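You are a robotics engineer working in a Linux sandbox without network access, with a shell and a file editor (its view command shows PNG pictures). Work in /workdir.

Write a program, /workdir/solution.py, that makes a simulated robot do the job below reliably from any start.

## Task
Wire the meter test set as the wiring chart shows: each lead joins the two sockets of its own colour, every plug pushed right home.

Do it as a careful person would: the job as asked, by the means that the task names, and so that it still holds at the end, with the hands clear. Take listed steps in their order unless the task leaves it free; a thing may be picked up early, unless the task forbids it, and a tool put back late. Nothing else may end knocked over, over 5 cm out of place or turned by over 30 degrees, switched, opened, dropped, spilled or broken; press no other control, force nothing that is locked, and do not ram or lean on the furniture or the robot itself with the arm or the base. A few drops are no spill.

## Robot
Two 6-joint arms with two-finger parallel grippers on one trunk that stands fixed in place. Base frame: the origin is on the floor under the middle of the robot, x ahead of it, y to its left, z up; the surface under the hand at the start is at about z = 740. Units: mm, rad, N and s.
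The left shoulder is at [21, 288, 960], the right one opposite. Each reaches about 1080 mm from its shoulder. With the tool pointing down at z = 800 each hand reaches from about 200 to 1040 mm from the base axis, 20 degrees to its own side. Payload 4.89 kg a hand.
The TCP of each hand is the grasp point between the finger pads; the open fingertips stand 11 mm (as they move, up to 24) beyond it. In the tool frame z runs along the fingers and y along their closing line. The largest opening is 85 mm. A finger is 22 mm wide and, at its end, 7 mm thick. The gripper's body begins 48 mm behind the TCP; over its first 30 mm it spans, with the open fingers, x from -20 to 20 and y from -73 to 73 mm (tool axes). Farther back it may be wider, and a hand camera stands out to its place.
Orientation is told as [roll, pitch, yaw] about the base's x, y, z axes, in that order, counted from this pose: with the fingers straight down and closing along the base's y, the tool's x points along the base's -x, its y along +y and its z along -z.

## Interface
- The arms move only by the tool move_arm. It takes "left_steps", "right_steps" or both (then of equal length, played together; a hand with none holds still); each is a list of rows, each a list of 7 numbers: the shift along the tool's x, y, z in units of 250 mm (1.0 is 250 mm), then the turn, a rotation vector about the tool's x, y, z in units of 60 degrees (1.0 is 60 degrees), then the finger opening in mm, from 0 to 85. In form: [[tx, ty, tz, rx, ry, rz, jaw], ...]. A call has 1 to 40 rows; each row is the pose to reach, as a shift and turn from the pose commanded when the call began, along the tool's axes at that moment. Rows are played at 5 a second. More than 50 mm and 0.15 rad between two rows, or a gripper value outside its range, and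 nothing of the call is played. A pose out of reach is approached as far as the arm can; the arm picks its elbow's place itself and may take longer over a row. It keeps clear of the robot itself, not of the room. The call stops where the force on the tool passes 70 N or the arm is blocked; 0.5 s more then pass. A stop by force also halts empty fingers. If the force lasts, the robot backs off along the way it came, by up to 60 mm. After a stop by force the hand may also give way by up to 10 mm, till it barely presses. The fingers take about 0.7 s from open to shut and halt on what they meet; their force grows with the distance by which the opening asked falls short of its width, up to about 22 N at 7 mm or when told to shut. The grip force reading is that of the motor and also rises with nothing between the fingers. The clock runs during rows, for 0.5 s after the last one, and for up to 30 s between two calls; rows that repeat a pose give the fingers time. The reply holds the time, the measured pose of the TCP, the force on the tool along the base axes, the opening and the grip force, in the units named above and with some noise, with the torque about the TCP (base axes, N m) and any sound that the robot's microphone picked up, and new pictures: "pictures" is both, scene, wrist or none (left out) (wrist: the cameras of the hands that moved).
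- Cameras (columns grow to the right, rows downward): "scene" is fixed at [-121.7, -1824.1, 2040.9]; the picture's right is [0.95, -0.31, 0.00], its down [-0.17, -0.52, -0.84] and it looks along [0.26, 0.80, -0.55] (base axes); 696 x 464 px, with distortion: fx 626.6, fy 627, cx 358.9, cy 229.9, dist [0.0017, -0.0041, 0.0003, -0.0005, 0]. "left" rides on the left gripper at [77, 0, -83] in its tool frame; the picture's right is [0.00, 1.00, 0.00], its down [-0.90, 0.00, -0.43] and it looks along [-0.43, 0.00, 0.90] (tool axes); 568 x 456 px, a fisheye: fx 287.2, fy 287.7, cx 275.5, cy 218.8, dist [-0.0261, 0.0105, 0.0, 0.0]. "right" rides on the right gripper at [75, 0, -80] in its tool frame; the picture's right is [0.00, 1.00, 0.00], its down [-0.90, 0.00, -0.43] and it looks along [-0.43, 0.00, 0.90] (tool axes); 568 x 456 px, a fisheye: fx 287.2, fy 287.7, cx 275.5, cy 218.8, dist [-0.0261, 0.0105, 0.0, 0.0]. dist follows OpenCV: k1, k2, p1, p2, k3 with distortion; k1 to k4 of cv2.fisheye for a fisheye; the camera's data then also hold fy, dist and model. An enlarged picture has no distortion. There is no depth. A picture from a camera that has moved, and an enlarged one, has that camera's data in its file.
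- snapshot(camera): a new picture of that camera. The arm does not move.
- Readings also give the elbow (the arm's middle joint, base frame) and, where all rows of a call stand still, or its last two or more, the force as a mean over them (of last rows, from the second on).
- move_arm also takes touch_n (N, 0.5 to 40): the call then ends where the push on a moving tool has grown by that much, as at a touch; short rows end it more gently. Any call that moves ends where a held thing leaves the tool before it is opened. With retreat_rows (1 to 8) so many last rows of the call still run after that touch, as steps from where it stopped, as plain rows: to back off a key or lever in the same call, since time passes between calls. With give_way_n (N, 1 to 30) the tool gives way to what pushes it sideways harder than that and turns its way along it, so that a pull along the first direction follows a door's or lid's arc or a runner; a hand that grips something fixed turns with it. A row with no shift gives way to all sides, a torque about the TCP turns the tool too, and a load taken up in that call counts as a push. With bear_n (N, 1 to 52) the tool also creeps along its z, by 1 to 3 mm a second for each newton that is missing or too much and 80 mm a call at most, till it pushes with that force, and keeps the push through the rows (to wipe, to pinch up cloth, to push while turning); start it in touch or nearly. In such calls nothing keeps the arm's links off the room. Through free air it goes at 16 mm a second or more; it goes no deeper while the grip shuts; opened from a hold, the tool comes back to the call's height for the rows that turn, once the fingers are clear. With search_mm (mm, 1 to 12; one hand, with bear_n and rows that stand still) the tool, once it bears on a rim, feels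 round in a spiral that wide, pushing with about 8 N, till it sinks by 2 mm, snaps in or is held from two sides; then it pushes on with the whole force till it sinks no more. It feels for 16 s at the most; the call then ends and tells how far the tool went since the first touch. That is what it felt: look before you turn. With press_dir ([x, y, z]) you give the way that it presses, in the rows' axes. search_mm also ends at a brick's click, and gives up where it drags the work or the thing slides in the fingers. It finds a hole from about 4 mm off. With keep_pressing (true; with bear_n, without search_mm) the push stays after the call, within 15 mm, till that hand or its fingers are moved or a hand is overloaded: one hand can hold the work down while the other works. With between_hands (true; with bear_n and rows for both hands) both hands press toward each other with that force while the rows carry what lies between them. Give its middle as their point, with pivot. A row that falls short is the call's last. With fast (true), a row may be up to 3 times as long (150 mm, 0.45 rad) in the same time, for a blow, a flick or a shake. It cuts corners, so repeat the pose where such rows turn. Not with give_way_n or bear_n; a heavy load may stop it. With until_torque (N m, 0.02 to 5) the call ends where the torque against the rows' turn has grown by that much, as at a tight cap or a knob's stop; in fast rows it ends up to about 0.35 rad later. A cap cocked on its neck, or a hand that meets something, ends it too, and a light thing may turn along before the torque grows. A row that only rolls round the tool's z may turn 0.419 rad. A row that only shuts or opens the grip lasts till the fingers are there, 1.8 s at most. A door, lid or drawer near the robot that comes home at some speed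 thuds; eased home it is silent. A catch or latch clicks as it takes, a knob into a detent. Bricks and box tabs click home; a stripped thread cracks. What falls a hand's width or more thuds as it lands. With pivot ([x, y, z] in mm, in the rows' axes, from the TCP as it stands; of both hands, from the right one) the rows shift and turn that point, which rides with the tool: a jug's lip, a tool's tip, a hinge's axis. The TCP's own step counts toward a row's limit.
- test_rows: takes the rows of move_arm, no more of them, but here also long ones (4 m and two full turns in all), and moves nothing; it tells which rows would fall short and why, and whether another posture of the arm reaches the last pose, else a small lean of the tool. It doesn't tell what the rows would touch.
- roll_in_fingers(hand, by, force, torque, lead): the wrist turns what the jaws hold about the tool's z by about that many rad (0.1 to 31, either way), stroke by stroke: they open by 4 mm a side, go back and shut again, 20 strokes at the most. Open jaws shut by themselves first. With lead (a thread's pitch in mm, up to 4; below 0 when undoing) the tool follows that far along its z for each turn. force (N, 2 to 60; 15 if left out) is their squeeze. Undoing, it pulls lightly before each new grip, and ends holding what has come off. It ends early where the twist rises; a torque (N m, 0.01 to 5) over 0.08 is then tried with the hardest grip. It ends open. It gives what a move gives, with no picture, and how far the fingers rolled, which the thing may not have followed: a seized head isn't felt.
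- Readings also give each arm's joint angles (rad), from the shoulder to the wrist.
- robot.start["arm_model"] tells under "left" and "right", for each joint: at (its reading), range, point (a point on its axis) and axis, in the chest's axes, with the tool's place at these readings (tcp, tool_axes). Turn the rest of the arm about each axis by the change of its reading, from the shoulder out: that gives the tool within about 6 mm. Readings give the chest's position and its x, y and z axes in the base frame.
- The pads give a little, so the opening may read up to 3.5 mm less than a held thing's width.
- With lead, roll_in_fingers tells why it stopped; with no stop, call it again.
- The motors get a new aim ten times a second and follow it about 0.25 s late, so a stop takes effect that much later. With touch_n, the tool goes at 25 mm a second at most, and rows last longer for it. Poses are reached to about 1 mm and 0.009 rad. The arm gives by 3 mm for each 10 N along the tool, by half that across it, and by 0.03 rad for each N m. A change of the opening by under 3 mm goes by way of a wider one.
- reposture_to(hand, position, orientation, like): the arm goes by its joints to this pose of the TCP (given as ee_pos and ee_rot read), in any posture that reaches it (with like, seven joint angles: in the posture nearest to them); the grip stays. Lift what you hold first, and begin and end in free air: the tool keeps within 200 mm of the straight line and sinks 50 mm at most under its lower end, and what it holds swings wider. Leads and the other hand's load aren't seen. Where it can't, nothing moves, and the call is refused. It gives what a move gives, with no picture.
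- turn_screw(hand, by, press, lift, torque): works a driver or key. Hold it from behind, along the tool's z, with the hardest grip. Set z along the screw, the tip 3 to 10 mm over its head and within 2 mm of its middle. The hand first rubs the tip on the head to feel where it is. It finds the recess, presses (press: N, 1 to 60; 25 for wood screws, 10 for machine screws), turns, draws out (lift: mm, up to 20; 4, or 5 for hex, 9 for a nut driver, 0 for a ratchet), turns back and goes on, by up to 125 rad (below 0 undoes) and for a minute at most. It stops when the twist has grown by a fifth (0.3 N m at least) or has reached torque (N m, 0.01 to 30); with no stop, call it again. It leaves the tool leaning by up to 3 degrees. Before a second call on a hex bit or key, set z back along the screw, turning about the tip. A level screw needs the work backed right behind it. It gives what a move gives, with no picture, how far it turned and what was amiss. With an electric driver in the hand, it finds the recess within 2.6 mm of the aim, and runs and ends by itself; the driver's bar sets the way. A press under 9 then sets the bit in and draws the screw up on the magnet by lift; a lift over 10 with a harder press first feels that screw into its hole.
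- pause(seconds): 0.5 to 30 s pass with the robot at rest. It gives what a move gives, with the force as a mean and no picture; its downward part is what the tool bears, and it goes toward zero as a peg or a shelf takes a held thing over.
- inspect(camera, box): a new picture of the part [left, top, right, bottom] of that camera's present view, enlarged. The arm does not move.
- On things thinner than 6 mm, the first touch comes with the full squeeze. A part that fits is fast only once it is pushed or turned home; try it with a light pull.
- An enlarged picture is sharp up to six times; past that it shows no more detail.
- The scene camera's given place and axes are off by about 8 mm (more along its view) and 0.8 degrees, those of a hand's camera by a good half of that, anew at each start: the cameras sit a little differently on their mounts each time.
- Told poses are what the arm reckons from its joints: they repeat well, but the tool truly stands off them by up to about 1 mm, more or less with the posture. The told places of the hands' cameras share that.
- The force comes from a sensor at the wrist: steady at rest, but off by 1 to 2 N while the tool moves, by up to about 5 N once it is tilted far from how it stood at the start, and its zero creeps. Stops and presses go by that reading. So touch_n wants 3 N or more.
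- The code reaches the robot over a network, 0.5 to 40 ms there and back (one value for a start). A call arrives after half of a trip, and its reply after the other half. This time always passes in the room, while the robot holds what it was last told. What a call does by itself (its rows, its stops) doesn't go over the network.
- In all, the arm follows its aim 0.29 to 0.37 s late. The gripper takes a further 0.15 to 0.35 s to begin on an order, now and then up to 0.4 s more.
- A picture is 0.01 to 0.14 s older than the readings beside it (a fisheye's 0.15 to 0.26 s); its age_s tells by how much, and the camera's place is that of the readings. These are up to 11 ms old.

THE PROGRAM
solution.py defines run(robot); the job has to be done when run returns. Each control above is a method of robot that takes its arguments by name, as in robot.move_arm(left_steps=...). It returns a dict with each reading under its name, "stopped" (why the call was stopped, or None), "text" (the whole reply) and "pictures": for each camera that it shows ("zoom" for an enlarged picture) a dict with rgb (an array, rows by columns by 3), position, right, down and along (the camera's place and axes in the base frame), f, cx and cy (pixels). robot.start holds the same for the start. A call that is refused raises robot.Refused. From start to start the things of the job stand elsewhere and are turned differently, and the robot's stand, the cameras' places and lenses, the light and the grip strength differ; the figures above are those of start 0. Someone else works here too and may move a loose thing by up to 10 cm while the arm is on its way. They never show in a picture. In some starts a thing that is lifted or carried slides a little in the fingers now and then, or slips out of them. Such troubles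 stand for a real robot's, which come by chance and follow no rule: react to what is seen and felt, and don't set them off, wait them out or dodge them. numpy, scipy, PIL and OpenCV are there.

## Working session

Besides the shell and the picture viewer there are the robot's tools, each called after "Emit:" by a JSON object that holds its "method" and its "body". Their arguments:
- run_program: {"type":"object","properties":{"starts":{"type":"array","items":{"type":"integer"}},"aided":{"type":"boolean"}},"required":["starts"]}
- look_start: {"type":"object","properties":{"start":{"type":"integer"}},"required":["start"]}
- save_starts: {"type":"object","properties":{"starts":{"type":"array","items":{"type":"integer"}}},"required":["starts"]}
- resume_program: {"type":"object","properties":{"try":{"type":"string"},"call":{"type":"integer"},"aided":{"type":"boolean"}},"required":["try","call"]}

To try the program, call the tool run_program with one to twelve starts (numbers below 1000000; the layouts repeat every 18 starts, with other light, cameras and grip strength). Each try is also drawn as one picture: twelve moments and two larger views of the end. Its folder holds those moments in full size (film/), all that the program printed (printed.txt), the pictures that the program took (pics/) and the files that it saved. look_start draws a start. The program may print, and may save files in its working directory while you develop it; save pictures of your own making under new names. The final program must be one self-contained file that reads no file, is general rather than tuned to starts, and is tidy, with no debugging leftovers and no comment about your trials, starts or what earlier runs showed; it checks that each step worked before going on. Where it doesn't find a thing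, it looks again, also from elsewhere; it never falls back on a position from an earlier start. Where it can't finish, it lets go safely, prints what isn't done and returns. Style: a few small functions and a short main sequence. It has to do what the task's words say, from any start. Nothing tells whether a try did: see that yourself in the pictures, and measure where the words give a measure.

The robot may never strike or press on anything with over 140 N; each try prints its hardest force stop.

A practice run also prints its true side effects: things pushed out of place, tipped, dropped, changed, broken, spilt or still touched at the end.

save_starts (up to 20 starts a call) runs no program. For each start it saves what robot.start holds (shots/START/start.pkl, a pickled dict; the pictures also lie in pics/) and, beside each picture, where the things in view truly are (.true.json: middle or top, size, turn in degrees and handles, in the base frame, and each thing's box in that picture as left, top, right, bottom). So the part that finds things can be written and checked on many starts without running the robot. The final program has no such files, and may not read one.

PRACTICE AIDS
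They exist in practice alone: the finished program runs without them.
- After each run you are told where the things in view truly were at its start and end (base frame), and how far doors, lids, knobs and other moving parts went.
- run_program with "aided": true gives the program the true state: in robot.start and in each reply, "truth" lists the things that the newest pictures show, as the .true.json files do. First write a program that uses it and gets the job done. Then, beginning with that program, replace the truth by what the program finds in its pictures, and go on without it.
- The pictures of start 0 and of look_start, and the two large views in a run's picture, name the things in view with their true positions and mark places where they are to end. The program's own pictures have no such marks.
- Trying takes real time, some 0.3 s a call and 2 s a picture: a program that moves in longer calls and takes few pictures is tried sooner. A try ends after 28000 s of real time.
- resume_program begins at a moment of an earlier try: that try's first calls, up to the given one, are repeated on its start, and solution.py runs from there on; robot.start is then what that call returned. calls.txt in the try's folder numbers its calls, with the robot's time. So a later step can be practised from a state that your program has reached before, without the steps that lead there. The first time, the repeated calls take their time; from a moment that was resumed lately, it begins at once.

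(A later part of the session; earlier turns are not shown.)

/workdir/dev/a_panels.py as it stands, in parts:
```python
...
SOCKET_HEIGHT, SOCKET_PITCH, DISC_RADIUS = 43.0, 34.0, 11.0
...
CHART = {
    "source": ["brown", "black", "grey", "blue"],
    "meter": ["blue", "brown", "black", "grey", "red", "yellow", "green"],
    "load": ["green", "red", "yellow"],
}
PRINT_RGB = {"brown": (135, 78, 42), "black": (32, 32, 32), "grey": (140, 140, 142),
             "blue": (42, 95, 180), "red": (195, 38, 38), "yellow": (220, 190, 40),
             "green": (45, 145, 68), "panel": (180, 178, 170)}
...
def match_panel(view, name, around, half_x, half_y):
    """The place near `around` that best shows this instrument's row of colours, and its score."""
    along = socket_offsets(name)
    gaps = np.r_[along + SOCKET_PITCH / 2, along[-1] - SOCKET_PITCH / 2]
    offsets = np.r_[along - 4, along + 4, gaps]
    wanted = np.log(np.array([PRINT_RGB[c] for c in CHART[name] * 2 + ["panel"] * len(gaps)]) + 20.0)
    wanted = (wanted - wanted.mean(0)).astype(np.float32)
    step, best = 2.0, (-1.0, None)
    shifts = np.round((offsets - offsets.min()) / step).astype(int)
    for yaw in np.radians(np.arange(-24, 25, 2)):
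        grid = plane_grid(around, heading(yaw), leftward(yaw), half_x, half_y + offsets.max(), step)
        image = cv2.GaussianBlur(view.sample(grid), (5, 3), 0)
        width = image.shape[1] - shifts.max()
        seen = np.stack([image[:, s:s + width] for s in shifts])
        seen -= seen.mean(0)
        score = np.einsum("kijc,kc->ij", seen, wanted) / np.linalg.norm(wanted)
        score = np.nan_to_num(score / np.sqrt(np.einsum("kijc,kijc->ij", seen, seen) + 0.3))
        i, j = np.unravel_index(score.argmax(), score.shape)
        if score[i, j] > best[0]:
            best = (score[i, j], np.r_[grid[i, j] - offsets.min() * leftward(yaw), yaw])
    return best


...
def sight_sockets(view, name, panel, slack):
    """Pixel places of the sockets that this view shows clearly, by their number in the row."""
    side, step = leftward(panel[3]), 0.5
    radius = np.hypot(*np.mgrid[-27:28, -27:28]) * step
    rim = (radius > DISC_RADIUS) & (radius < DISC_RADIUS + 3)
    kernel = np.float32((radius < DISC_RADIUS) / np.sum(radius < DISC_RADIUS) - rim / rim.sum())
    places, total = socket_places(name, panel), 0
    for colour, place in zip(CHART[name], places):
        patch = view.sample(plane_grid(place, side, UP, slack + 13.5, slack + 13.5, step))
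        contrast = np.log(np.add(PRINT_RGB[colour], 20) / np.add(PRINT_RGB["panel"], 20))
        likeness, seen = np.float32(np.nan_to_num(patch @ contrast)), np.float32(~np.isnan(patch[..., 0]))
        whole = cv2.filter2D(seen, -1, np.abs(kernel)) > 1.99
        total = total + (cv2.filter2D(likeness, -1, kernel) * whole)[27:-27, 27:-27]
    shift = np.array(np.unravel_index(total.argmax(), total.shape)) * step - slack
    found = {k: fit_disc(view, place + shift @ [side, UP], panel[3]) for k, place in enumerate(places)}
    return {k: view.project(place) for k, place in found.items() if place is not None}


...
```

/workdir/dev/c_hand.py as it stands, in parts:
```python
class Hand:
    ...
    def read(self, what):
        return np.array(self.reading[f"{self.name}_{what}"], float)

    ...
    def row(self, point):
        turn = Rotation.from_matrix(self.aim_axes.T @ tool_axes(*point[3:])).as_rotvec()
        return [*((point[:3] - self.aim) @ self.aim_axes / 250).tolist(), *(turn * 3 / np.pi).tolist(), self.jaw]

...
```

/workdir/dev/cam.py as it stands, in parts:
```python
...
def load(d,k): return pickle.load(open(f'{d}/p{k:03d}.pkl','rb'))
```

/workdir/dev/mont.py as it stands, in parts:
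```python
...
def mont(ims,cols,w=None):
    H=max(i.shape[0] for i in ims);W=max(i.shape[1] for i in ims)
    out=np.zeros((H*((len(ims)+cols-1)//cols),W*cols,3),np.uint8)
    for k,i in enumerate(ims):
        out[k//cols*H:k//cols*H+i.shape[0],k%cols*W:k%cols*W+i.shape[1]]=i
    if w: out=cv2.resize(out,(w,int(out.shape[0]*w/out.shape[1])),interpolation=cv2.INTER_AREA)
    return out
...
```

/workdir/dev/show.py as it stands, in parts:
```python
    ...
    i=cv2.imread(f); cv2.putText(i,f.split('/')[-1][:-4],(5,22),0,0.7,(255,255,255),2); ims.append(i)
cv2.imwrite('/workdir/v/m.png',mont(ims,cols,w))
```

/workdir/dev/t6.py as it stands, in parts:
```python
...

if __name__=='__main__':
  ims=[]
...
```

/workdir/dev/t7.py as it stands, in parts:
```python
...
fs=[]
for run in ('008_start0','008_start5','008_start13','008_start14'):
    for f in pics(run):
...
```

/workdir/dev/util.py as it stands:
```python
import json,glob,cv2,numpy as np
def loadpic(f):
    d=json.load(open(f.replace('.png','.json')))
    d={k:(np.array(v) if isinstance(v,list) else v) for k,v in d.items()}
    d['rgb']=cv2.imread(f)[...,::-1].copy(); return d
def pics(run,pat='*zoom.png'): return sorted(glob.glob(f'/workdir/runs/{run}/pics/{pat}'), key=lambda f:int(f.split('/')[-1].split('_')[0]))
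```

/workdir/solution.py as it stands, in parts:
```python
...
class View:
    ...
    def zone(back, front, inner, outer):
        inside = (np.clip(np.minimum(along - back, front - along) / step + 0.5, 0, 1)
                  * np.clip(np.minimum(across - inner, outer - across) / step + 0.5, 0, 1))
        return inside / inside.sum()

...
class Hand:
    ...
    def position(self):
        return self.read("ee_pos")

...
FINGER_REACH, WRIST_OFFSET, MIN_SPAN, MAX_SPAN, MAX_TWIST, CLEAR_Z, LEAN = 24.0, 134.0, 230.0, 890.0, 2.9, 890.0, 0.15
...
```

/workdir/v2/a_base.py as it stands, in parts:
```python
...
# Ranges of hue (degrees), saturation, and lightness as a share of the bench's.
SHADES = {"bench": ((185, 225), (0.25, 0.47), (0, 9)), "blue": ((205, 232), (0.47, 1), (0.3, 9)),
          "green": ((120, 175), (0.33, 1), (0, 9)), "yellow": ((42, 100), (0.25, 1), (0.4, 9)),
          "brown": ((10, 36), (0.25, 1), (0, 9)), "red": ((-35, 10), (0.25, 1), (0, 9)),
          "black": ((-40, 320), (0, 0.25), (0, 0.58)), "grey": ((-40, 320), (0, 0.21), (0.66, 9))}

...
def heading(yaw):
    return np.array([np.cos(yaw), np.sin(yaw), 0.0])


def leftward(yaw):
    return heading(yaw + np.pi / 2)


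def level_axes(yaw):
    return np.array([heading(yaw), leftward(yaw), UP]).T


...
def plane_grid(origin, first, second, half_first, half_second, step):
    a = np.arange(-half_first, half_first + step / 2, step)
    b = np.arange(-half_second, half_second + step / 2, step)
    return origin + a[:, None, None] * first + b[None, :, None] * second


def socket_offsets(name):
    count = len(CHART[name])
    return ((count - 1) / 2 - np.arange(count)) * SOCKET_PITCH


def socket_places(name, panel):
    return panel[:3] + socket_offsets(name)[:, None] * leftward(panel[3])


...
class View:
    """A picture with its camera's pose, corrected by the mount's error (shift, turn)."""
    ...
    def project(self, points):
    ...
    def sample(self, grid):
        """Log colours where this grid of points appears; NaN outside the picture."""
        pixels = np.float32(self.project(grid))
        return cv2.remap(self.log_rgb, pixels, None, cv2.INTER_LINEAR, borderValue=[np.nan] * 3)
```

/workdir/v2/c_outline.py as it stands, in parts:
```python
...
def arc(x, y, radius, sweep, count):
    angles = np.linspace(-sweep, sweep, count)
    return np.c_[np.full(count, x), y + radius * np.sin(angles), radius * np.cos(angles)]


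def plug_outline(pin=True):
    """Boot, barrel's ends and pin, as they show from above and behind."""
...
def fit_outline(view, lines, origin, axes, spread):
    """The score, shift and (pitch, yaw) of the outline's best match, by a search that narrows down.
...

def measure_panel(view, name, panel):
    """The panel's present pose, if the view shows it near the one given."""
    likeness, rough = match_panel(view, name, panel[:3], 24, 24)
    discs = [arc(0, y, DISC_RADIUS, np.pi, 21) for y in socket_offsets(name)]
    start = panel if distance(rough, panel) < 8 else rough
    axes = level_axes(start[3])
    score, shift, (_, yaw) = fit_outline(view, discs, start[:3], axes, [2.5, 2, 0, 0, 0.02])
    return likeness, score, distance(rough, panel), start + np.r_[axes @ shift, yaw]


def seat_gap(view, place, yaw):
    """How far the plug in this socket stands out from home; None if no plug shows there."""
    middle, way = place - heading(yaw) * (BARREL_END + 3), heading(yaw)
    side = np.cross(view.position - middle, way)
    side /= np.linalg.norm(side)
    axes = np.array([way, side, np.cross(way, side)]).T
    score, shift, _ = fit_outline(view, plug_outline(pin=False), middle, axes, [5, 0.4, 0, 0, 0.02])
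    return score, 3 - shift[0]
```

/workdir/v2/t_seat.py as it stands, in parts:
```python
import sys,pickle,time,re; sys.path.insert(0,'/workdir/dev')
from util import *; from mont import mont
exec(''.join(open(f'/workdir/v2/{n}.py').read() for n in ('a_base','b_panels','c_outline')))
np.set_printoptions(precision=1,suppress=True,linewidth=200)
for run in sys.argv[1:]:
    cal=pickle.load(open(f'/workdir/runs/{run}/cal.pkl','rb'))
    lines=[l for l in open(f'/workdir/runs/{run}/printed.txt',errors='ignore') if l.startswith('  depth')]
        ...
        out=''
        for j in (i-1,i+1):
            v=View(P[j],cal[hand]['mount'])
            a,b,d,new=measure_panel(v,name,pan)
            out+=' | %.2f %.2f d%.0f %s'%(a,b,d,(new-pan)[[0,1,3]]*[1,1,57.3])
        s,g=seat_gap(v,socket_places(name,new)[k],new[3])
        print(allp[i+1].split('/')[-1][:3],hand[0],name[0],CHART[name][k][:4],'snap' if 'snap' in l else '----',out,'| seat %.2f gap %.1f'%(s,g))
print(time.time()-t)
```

```bash
cd /workdir/v2 && cat > b_panels.py <<'EOF'
# ---- Seeing the panels

def match_panel(view, name, around, half_x, half_y):
    """How well the best place near `around` shows this instrument's row of colours, and that panel."""
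    along = socket_offsets(name)
    gaps = np.r_[along + SOCKET_PITCH / 2, along[-1] - SOCKET_PITCH / 2]
    offsets = np.r_[along - 4, along + 4, gaps]
    wanted = np.log(np.array([PRINT_RGB[c] for c in CHART[name] * 2 + ["panel"] * len(gaps)]) + 20.0)
    wanted = (wanted - wanted.mean(0)).astype(np.float32)
    step, best = 2.0, (-1.0, None)
    shifts = np.round((offsets - offsets.min()) / step).astype(int)
    for yaw in np.radians(np.arange(-30, 31, 2)):
        grid = plane_grid(around, heading(yaw), leftward(yaw), half_x, half_y + offsets.max(), step)
        image = cv2.GaussianBlur(view.sample(grid), (5, 5), 0)
        width = image.shape[1] - shifts.max()
        seen = np.stack([image[:, s:s + width] for s in shifts])
        seen -= seen.mean(0)
        score = np.einsum("kijc,kc->ij", seen, wanted) / np.linalg.norm(wanted)
        score = np.nan_to_num(score / np.sqrt(np.einsum("kijc,kijc->ij", seen, seen) + 0.3))
        i, j = np.unravel_index(score.argmax(), score.shape)
        if score[i, j] > best[0]:
            best = (score[i, j], np.r_[grid[i, j] - offsets.min() * leftward(yaw), yaw])
    return best


def sight_sockets(view, name, panel):
    """Pixel places of the sockets that this view shows clearly, by their number in the row."""
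    _, panel = match_panel(view, name, panel[:3], 30, 20)
    axes, pixels = level_axes(panel[3]), {}
    for k, place in enumerate(socket_places(name, panel)):
        score, shift, _ = fit_outline(view, [arc(0, 0, DISC_RADIUS, np.pi, 41)], place, axes, [0, 3, 4, 0, 0])
        if score > 0.4:
            pixels[k] = view.project(place + axes @ shift)
    return pixels


def adjust(sightings, mount, panels):
    """The camera's mount error and the panels that best explain the (picture, name, pixels) sightings."""
    def misfit(x):
        out = [x[:3] / 20, x[3:6] * 5, (x[6:] - start[6:]) / 200]
        for picture, name, pixels in sightings:
            view, panel = View(picture, x[:6]), x[6:].reshape(-1, 4)[list(panels).index(name)]
            places = socket_places(name, panel)[list(pixels)]
            size = np.linalg.norm(places - view.position, axis=1, keepdims=True) / picture["f"]
            out.append(((view.project(places) - list(pixels.values())) * size).ravel())
        return np.concatenate(out)

    start = np.concatenate([mount, *panels.values()])
    fit = least_squares(misfit, start, loss="soft_l1", f_scale=0.3, x_scale="jac")
    return fit.x[:6], dict(zip(panels, fit.x[6:].reshape(-1, 4))), np.median(np.abs(fit.fun[len(start):]))


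def measure_panel(view, socket, panel):
    """The panel as the discs round this socket show it; None if they are not where expected."""
    offsets = socket_offsets(socket.instrument)
    own = offsets[CHART[socket.instrument].index(socket.colour)]
    discs = [arc(0, y, DISC_RADIUS, np.pi, 25) for y in offsets - own if abs(y) < 2.5 * SOCKET_PITCH]
    place, axes = panel[:3] + own * leftward(panel[3]), level_axes(panel[3])
    score, shift, (_, turn) = fit_outline(view, discs, place, axes, [3, 2.5, 0, 0, 0.025])
    yaw = panel[3] + turn
    LOG.append(score)
    return np.r_[place + axes @ shift - own * leftward(yaw), yaw] if score > 0.3 else None


def seat_gap(view, place, yaw):
    """How far the plug in this socket stands out from home; None if no plug shows there."""
    middle, way = place - heading(yaw) * (BARREL_END + 3), heading(yaw)
    side = np.cross(view.position - middle, way)
    side /= np.linalg.norm(side)
    axes = np.array([way, side, np.cross(way, side)]).T
    score, shift, _ = fit_outline(view, plug_outline(pin=False), middle, axes, [5, 0.4, 0, 0, 0.02])
    LOG.append(score)
    return 3 - shift[0] if score > 0.4 else None


EOF
python3 - <<'EOF'
s=open('c_outline.py').read()
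open('c_outline.py','w').write(s[:s.index('def measure_panel')])
s=open('t_seat.py').read()
s=s.replace("np.set_print","LOG=[]\nnp.set_print")
a=s.index("        out=''")
s=s[:a]+'''        out=''
        for j in (i-1,i+1):
            v=View(P[j],cal[hand]['mount'])
            new=measure_panel(v,Socket(name,CHART[name][k]),pan)
            out+=' | %.2f %s'%(LOG[-1],None if new is None else np.r_[(socket_places(name,new)-socket_places(name,pan))[k,:2],(new-pan)[3]*57.3])
        g=seat_gap(v,socket_places(name,new)[k],new[3]); s=LOG[-1]
        k2=[q for q in range(len(CHART[name])) if abs(q-k)==1][0]; g2=seat_gap(v,socket_places(name,new)[k2],new[3])
        print(allp[i+1].split('/')[-1][:3],hand[0],name[0],CHART[name][k][:4],'snap' if 'snap' in l else '----',out,'| seat %.2f gap %.1f'%(s,g or 99),'nb',CHART[name][k2][:4],'%.2f %.1f'%(LOG[-1],g2 or 99))
'''
open('t_seat.py','w').write(s)
EOF
mv c_outline.py b_outline.py; mv b_panels.py c_panels.py; sed -i "s/'b_panels','c_outline'/'b_outline','c_panels'/" t_seat.py; python3 t_seat.py 008_start14 008_start5 008_start13
```

```text
062 r m brow ----  | 0.55 [0.6 0.6 0.1] | 0.86 [-0.1 -0.2  0. ] | seat 0.61 gap 2.4 nb blue 0.21 99.0
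086 l s brow ----  | 0.54 [ 2.5  0.2 -0.3] | 0.85 [ 0.9  0.3 -0. ] | seat 0.67 gap 2.1 nb blac 0.17 99.0
109 l s blue snap  | 0.43 [ 2.3  1.  -0.6] | 0.81 [-0.1  0.3 -0.1] | seat 0.63 gap -0.3 nb grey 0.22 99.0
131 l m blue snap  | 0.50 [ 1.2 -0.2  0.3] | 0.79 [ 0.9 -0.1 -0.2] | seat 0.68 gap 1.1 nb brow 0.68 2.8
153 l m blac ----  | 0.49 [ 0.9 -0.5 -0.1] | 0.75 [ 0.2 -0.3 -0.2] | seat 0.59 gap 1.9 nb brow 0.63 2.7
188 l m red snap  | 0.52 [ 1.7 -0.  -0.1] | 0.73 [ 0.1 -0.3 -0.1] | seat 0.59 gap -0.2 nb grey 0.16 99.0
210 r l red ----  | 0.36 [ 1.1  0.6 -0.1] | 0.81 [-0.1  0.3 -0. ] | seat 0.63 gap 1.8 nb gree 0.24 99.0
230 r m yell ----  | 0.53 [1.2 1.  0. ] | 0.73 [-1.2 -0.6  0. ] | seat 0.59 gap 5.7 nb red 0.57 0.0
251 r l yell snap  | 0.53 [ 1.7  0.2 -0.2] | 0.78 [-0.2 -0.4 -0.4] | seat 0.70 gap -0.9 nb red 0.55 1.8
273 l m gree snap  | 0.38 [1.8 0.3 0.1] | 0.65 [-0.9 -0.4 -0.3] | seat 0.60 gap 0.0 nb yell 0.60 5.4
295 r l gree snap  | 0.42 [0.2 0.3 1.2] | 0.73 [ 0.2 -0.5  0. ] | seat 0.69 gap -0.7 nb red 0.59 1.7
315 r m grey snap  | 0.49 [ 0.5 -0.   0.2] | 0.73 [ 0.1 -0.2 -0.1] | seat 0.55 gap 0.5 nb blac 0.60 2.2
335 r s grey snap  | 0.42 [-0.  -0.  -0.1] | 0.78 [-1.  -0.1  0.1] | seat 0.55 gap -0.4 nb blac 0.23 99.0
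064 l m brow snap  | 0.51 [ 1.8 -0.8  0.2] | 0.85 [-0.2  0.5  0.1] | seat 0.68 gap 0.7 nb blue 0.25 99.0
087 l s brow ----  | 0.52 [ 2.4 -1.1  0. ] | 0.82 [-0.5  0.4 -0. ] | seat 0.72 gap 2.8 nb blac 0.24 99.0
110 l s blue snap  | 0.50 [3.1 0.4 0.5] | 0.73 [1.  0.3 0.2] | seat 0.69 gap 1.4 nb grey 0.28 99.0
132 l m blue ----  | 0.55 [ 1.7 -0.8 -0.2] | 0.79 [0.  0.1 0.1] | seat 0.23 gap 99.0 nb brow 0.65 1.8
158 l m blac snap  | 0.56 [ 2.1 -0.9  0.2] | 0.82 [0.5 0.2 0.1] | seat 0.57 gap -0.4 nb brow 0.69 1.9
192 l m red snap  | 0.52 [ 1.7 -0.5  0.2] | 0.82 [ 0.2 -0.5  0.2] | seat 0.66 gap -0.5 nb grey 0.17 99.0
213 l l red snap  | 0.39 [ 1.7 -0.4  0. ] | 0.82 [1.2 0.1 0.1] | seat 0.62 gap -0.3 nb gree 0.19 99.0
246 l m yell snap  | 0.51 [ 0.8 -0.1  0. ] | 0.82 [-0.   0.4  0.1] | seat 0.67 gap 0.6 nb red 0.61 -0.3
267 r l yell snap  | 0.52 [ 0.3  0.2 -0.3] | 0.80 [0.1 0.1 0. ] | seat 0.70 gap -0.4 nb red 0.55 -0.1
289 l m gree ----  | 0.39 [ 2.8 -0.6  1.5] | 0.70 [0.2 0.1 0.1] | seat 0.69 gap 0.9 nb yell 0.71 0.6
309 l l gree snap  | 0.45 [ 3.2 -1.4 -0.3] | 0.72 [ 0.9 -0.2 -0. ] | seat 0.72 gap -0.2 nb red 0.64 -0.1
331 r m grey snap  | 0.43 [ 2.4 -0.2 -0.1] | 0.68 [ 0.3  0.1 -0. ] | seat 0.60 gap 0.5 nb blac 0.52 -0.1
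352 l s grey snap  | 0.38 [2.8 0.5 0.7] | 0.75 [0.6 0.5 0.3] | seat 0.58 gap -0.0 nb blac 0.21 99.0
063 r m brow snap  | 0.55 [ 2.3 -0.3 -0. ] | 0.68 [ 1.7  0.1 -0.2] | seat 0.67 gap 0.3 nb blue 0.22 99.0
087 l s brow snap  | 0.57 [ 1.7 -0.2  0. ] | 0.85 [ 0.3  0.  -0. ] | seat 0.62 gap -0.8 nb blac 0.17 99.0
109 l s blue snap  | 0.41 [ 1.8  0.2 -0.3] | 0.79 [ 0.3 -0.2 -0.1] | seat 0.66 gap -0.8 nb grey 0.20 99.0
131 l m blue ----  | 0.49 [ 3.2 -0.4  0. ] | 0.66 [-0.7  0.  -0. ] | seat 0.63 gap 7.1 nb brow 0.62 1.0
153 l m blac snap  | 0.47 [ 1.6 -0.6  0. ] | 0.59 [ 1.2 -0.3 -0.1] | seat 0.53 gap -0.2 nb brow 0.62 1.4
187 l m red snap  | 0.49 [ 1.4 -0.3  0. ] | 0.75 [ 0.3  0.2 -0.1] | seat 0.59 gap -0.5 nb grey 0.18 99.0
208 l l red snap  | 0.35 [ 1.9  0.2 -0.5] | 0.75 [ 0.8  0.3 -0. ] | seat 0.57 gap -0.6 nb gree 0.23 99.0
249 l m gree snap  | 0.34 [2.2 0.2 0.2] | 0.70 [ 0.4 -0.4 -0.1] | seat 0.60 gap -0.6 nb yell 0.21 99.0
271 r l gree snap  | 0.54 [ 2.2 -0.5 -0.1] | 0.78 [-0.2 -0.6 -0.1] | seat 0.75 gap -0.5 nb red 0.63 -0.4
291 r m grey snap  | 0.53 [ 1.9  0.  -0. ] | 0.75 [-0.   0.1 -0.1] | seat 0.60 gap -0.5 nb blac 0.61 0.1
311 r s grey snap  | 0.51 [ 0.8 -0.6  0.1] | 0.74 [ 0.  -0.6  0.1] | seat 0.58 gap -0.6 nb blac 0.28 99.0
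```

```bash
cd /workdir/v2
sed -i 's/^    LOG.append(score)$/    LOG.append(score)  #D/' c_panels.py
cat > d_bench.py <<'EOF'
# ---- Seeing the leads on the bench

# Zones (shade, weight, back, front, inner, outer) to either side of a plug's or a cable's axis.
PLUG_ZONES = [("own", 0.62, -15, 15, 0, 5.3), ("own", 0.22, -35, -17, 0, 2), ("own", -0.4, -15, 15, 6.7, 10),
              ("own", -0.15, -30, -19, 5, 9), ("own", -0.25, 19, 28, 2.5, 7), ("own", -0.25, 22, 44, 0, 2.2),
              ("bench", 0.16, -15, 15, 7.5, 11), ("bench", -0.4, -15, 15, 0, 5), ("bench", -0.15, 20, 30, 0, 1.2)]
CABLE_ZONES = [("own", 1.0, -12, 12, 0, 1.3), ("clutter", -2.0, -13, 13, 3.5, 15)]


def zone_kernel(zones, yaw, step):
    x, y = np.mgrid[-45:45 + step / 2:step, -45:45 + step / 2:step]
    along, across = x * np.cos(yaw) + y * np.sin(yaw), np.abs(y * np.cos(yaw) - x * np.sin(yaw))
    kernel = np.zeros(x.shape, np.float32)
    for _, weight, back, front, inner, outer in zones:
        depth = np.minimum.reduce([along - back, front - along, across - (inner or -step), outer - across])
        inside = np.clip(depth / step + 0.5, 0, 1)
        kernel += weight * inside / inside.sum()
    return kernel


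class BenchMap:
    """A level grid at the height of a lying plug, with a mask for each shade that the view shows on it."""

    def __init__(self, view, grid, hidden):
        self.grid, self.step = grid, grid[1, 0, 0] - grid[0, 0, 0]
        log_rgb = view.sample(grid)
        seen = ~np.isnan(log_rgb[..., 0]) & ~hidden
        rgb, blueness = np.exp(np.nan_to_num(log_rgb, nan=3.0)) - 19.5, log_rgb[..., 2] - log_rgb[..., 0]
        if seen.any():
            typical = np.percentile(blueness[seen], 70, method="nearest")
            rgb *= BENCH_RGB / np.median(rgb[seen & (np.abs(blueness - typical) < 0.06)], axis=0)
        hue, saturation, light = cv2.split(cv2.cvtColor(rgb, cv2.COLOR_RGB2HSV))
        hue[hue > 320] -= 360

        def within(ranges):
            tests = [(low <= v) & (v <= high) for v, (low, high) in zip((hue, saturation, light), ranges)]
            return np.float32(seen & np.all(tests, axis=0))

        bench = within(SHADES["bench"])
        light = light * self.mean(bench, 50) / (self.mean(bench * light, 50) + 1e-3)
        self.masks = {shade: within(ranges) * (self.mean(bench, 50) > 0.15) for shade, ranges in SHADES.items()}
        self.masks["clutter"] = 1 - bench

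    def mean(self, image, width):
        return cv2.blur(image, (int(width / self.step) | 1,) * 2)

    def match(self, zones, colour, yaws, least):
        """The places and directions that show these zones, the best first."""
        scores = np.zeros((len(yaws), *self.grid.shape[:2]), np.float32)
        for (k, yaw), shade in product(enumerate(yaws), {zone[0] for zone in zones}):
            kernel = zone_kernel([zone for zone in zones if zone[0] == shade], yaw, self.step)
            mask = self.masks[colour if shade == "own" else shade]
            scores[k] += cv2.filter2D(mask, -1, kernel, borderType=cv2.BORDER_CONSTANT)
        best, finds = scores.max(0), []
        while best.max() > least:
            i, j = np.unravel_index(best.argmax(), best.shape)
            finds.append(Find(float(best[i, j]), self.grid[i, j], yaws[scores[:, i, j].argmax()]))
            offsets = np.abs((self.grid - self.grid[i, j]) @ level_axes(finds[-1].yaw))
            best[(offsets[..., 0] < 30) & (offsets[..., 1] < 10)] = 0
        return finds

    def room(self, place, yaw):
        """How far the bench is bare to the left and right of a plug's axis, over a finger's width."""
        across = np.arange(PLUG_RADIUS + 1.5, 20, 0.5)
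        along = place + np.arange(-11.0, 12.5, 0.5)[:, None, None] * heading(yaw)
        widths = []
        for side in (1, -1):
            cells = (along + side * across[:, None] * leftward(yaw) - self.grid[0, 0]) / self.step
            bare = cv2.remap(self.masks["bench"], np.float32(cells[..., 1::-1]), None, cv2.INTER_LINEAR)
            widths.append(across[np.argmax(np.r_[bare.mean(0)[:-1] < 0.9, True])])
        return np.array(widths)


def hidden_cells(view, hand, grid, boxes):
    """Where the fingers or the boxes stand between the camera and the grid."""
    sight = (grid - view.position) @ hand.axes
    edge = np.array([14.0, 0.0, FINGER_REACH]) - (view.position - hand.position) @ hand.axes
    hidden = np.uint8(sight[..., 0] * edge[2] < sight[..., 2] * edge[0])
    for box in boxes:
        rays = box.middle + (CUBE * (box.half + 2)) @ level_axes(box.yaw).T - view.position
        shadow = view.position + rays * (grid[0, 0, 2] - view.position[2]) / rays[:, 2:]
        cells = (shadow - grid[0, 0])[:, 1::-1] / (grid[1, 0, 0] - grid[0, 0, 0])
        cv2.fillConvexPoly(hidden, cv2.convexHull(np.int32(cells)), 1)
    return hidden > 0


EOF
cat > t_map.py <<'EOF'
import sys,pickle,time,re; sys.path.insert(0,'/workdir/dev')
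from util import *; from mont import mont
exec(''.join(open(f'/workdir/v2/{n}.py').read() for n in ('a_base','b_outline','c_panels','d_bench')))
np.set_printoptions(precision=1,suppress=True,linewidth=200)
def draw(m,finds=()):
    im=np.full(m.grid.shape,(255,0,255),np.uint8)
    for c in SHADES: im[m.masks[c]>0]=(200,220,235) if c=='bench' else PRINT_RGB[c]
    im=cv2.resize(im[...,::-1],(500,500),interpolation=0); k=500/m.grid.shape[0]/m.step
    for c,f in finds:
        p=(f.place-m.grid[0,0])[1::-1]*k; q=p+heading(f.yaw)[1::-1]*32*k
        cv2.arrowedLine(im,tuple(np.int32(p)),tuple(np.int32(q)),(255,255,255) if f.score>.55 else (0,0,0),1); cv2.putText(im,'%s%.0f'%(c[:3],f.score*100),tuple(np.int32(q)),0,0.45,(0,0,0),1)
    return im
if __name__=='__main__':
  ims=[]
  for run,ks in (('008_start0',[42,192,235,286]),('008_start5',[43,134,194,312]),('008_start13',[42,155,211,214]),('008_start14',[155,190,275,317])):
    cal=pickle.load(open(f'/workdir/runs/{run}/cal.pkl','rb'))
    for k in ks:
        v=View(loadpic(f'/workdir/runs/{run}/pics/{k:03d}_zoom.png'))
        r=v.axes@np.r_[(284-v.centre)/v.focal,1]; c=v.position+r*(746-v.position[2])/r[2]
        g=plane_grid(c+[10,0,0],AHEAD,LEFT,190,190,1.0) if v.position[2]>1000 else plane_grid(c,AHEAD,LEFT,65,65,.5)
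        hid=g[...,0]>cal['left']['panels']['meter'][0]-20
        t=time.time(); m=BenchMap(v,g,hid)
        fs=[(c,f) for c in ORDER for f in m.match(PLUG_ZONES,c,np.radians(np.arange(0,360,10)),0.35)]
        ims.append(draw(m,fs))
  print(time.time()-t)
  cv2.imwrite('/workdir/v/m.png',mont(ims,4))
EOF
python3 t_map.py
```

```text
3.229372978210449
```

View /workdir/v/m.png

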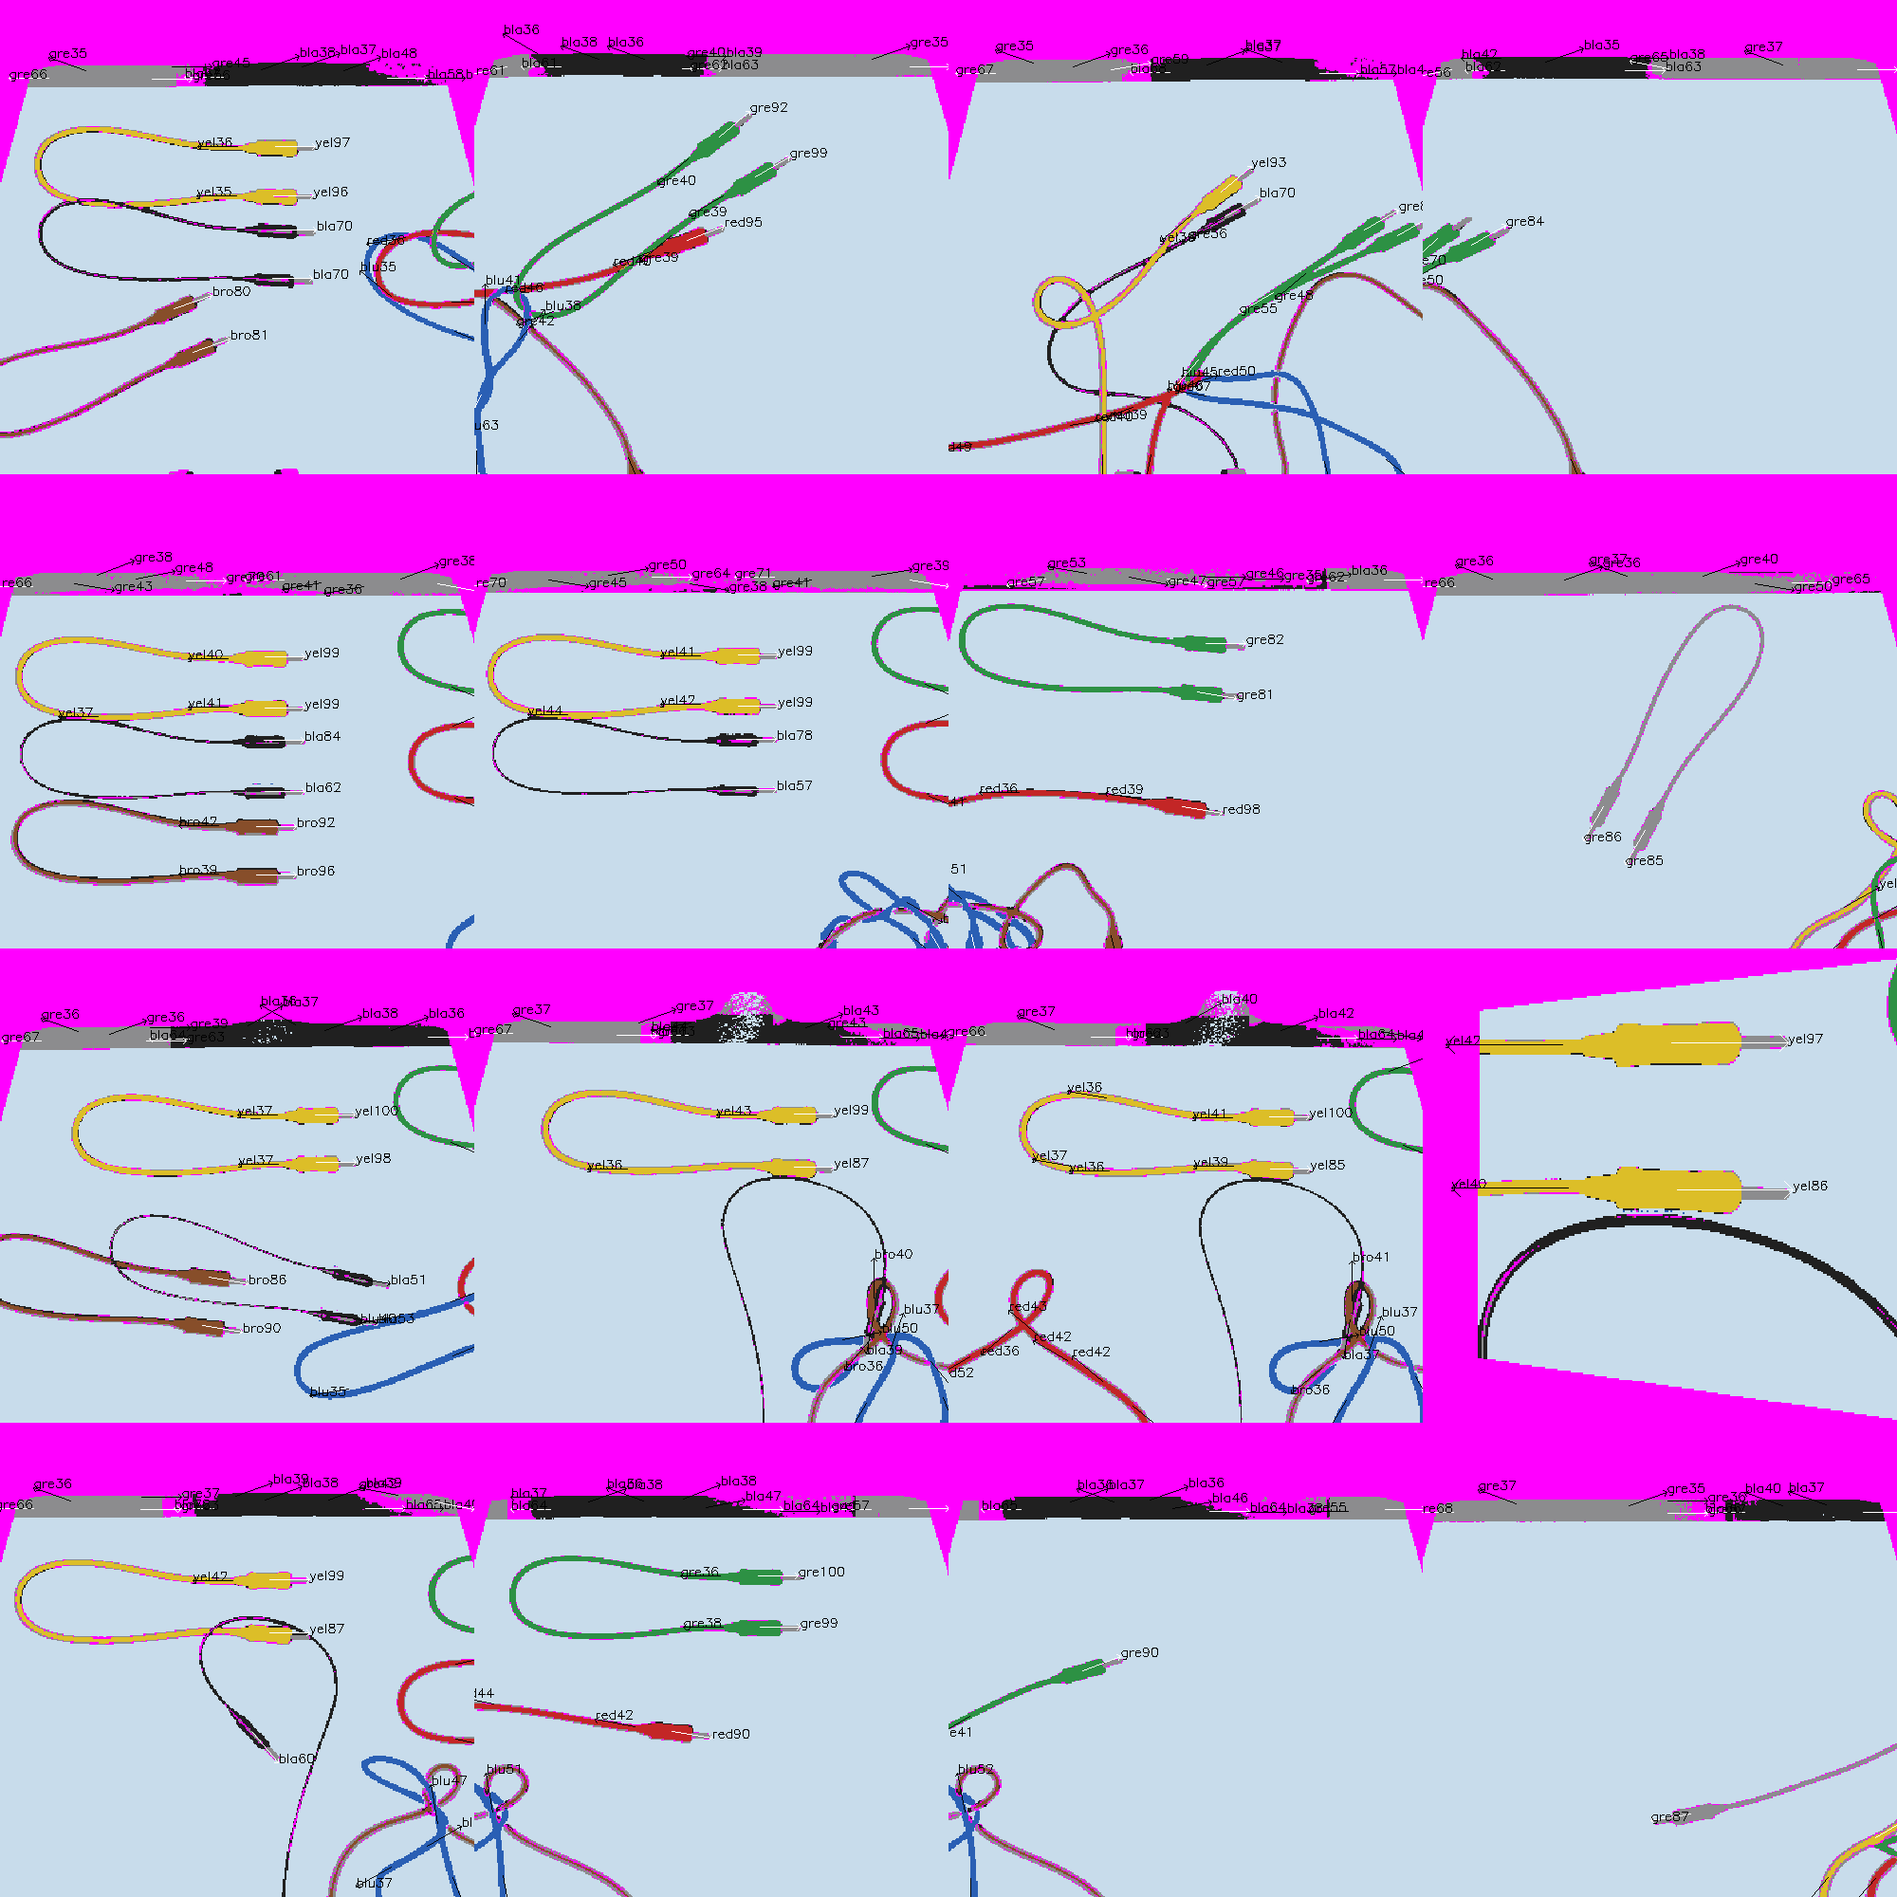

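```bash
cd /workdir/v2 && python3 - <<'EOF'
s=open('d_bench.py').read()
s=s.replace('''PLUG_ZONES = [("own", 0.62, -15, 15, 0, 5.3), ("own", 0.22, -35, -17, 0, 2), ("own", -0.4, -15, 15, 6.7, 10),
              ("own", -0.15, -30, -19, 5, 9), ("own", -0.25, 19, 28, 2.5, 7), ("own", -0.25, 22, 44, 0, 2.2),
              ("bench", 0.16, -15, 15, 7.5, 11), ("bench", -0.4, -15, 15, 0, 5), ("bench", -0.15, 20, 30, 0, 1.2)]''',
'''PLUG_ZONES = [("own", 0.55, -15, 15, 2.5, 5.2), ("own", 0.15, -15, 15, 0, 2.5), ("own", 0.2, -35, -17, 0, 1.8),
              ("own", -0.4, -15, 15, 7, 10), ("own", -0.15, -30, -19, 5, 9), ("own", -0.25, 19, 28, 3, 7),
              ("own", -0.25, 24, 44, 0, 2.2), ("bench", 0.1, -15, 15, 7.5, 11), ("bench", -0.4, -15, 15, 0, 5),
              ("bench", -0.15, 20, 30, 0, 1.2)]''')
s=s.replace('''        self.masks = {shade: within(ranges) * (self.mean(bench, 50) > 0.15) for shade, ranges in SHADES.items()}
''','''        top = np.zeros_like(bench)
        if (bare := cv2.findNonZero(np.uint8(self.mean(bench, 9) > 0.99))) is not None:
            cv2.fillConvexPoly(top, cv2.convexHull(bare), 1)
        self.masks = {shade: within(ranges) * top for shade, ranges in SHADES.items()}
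''').replace('self.masks["clutter"] = 1 - bench','self.masks["clutter"] = 1 - self.masks["bench"]')
open('d_bench.py','w').write(s)
s=open('a_base.py').read()
s=s.replace('"bench": ((185, 225), (0.25, 0.47), (0, 9))','"bench": ((185, 225), (0.27, 0.47), (0, 9))').replace('"black": ((-40, 320), (0, 0.25), (0, 0.58)), "grey": ((-40, 320), (0, 0.21), (0.66, 9))','"black": ((-40, 320), (0, 0.29), (0, 0.72)), "grey": ((-40, 320), (0, 0.24), (0.66, 9))')
open('a_base.py','w').write(s)
EOF
python3 t_map.py
```

```text
3.023613929748535
```

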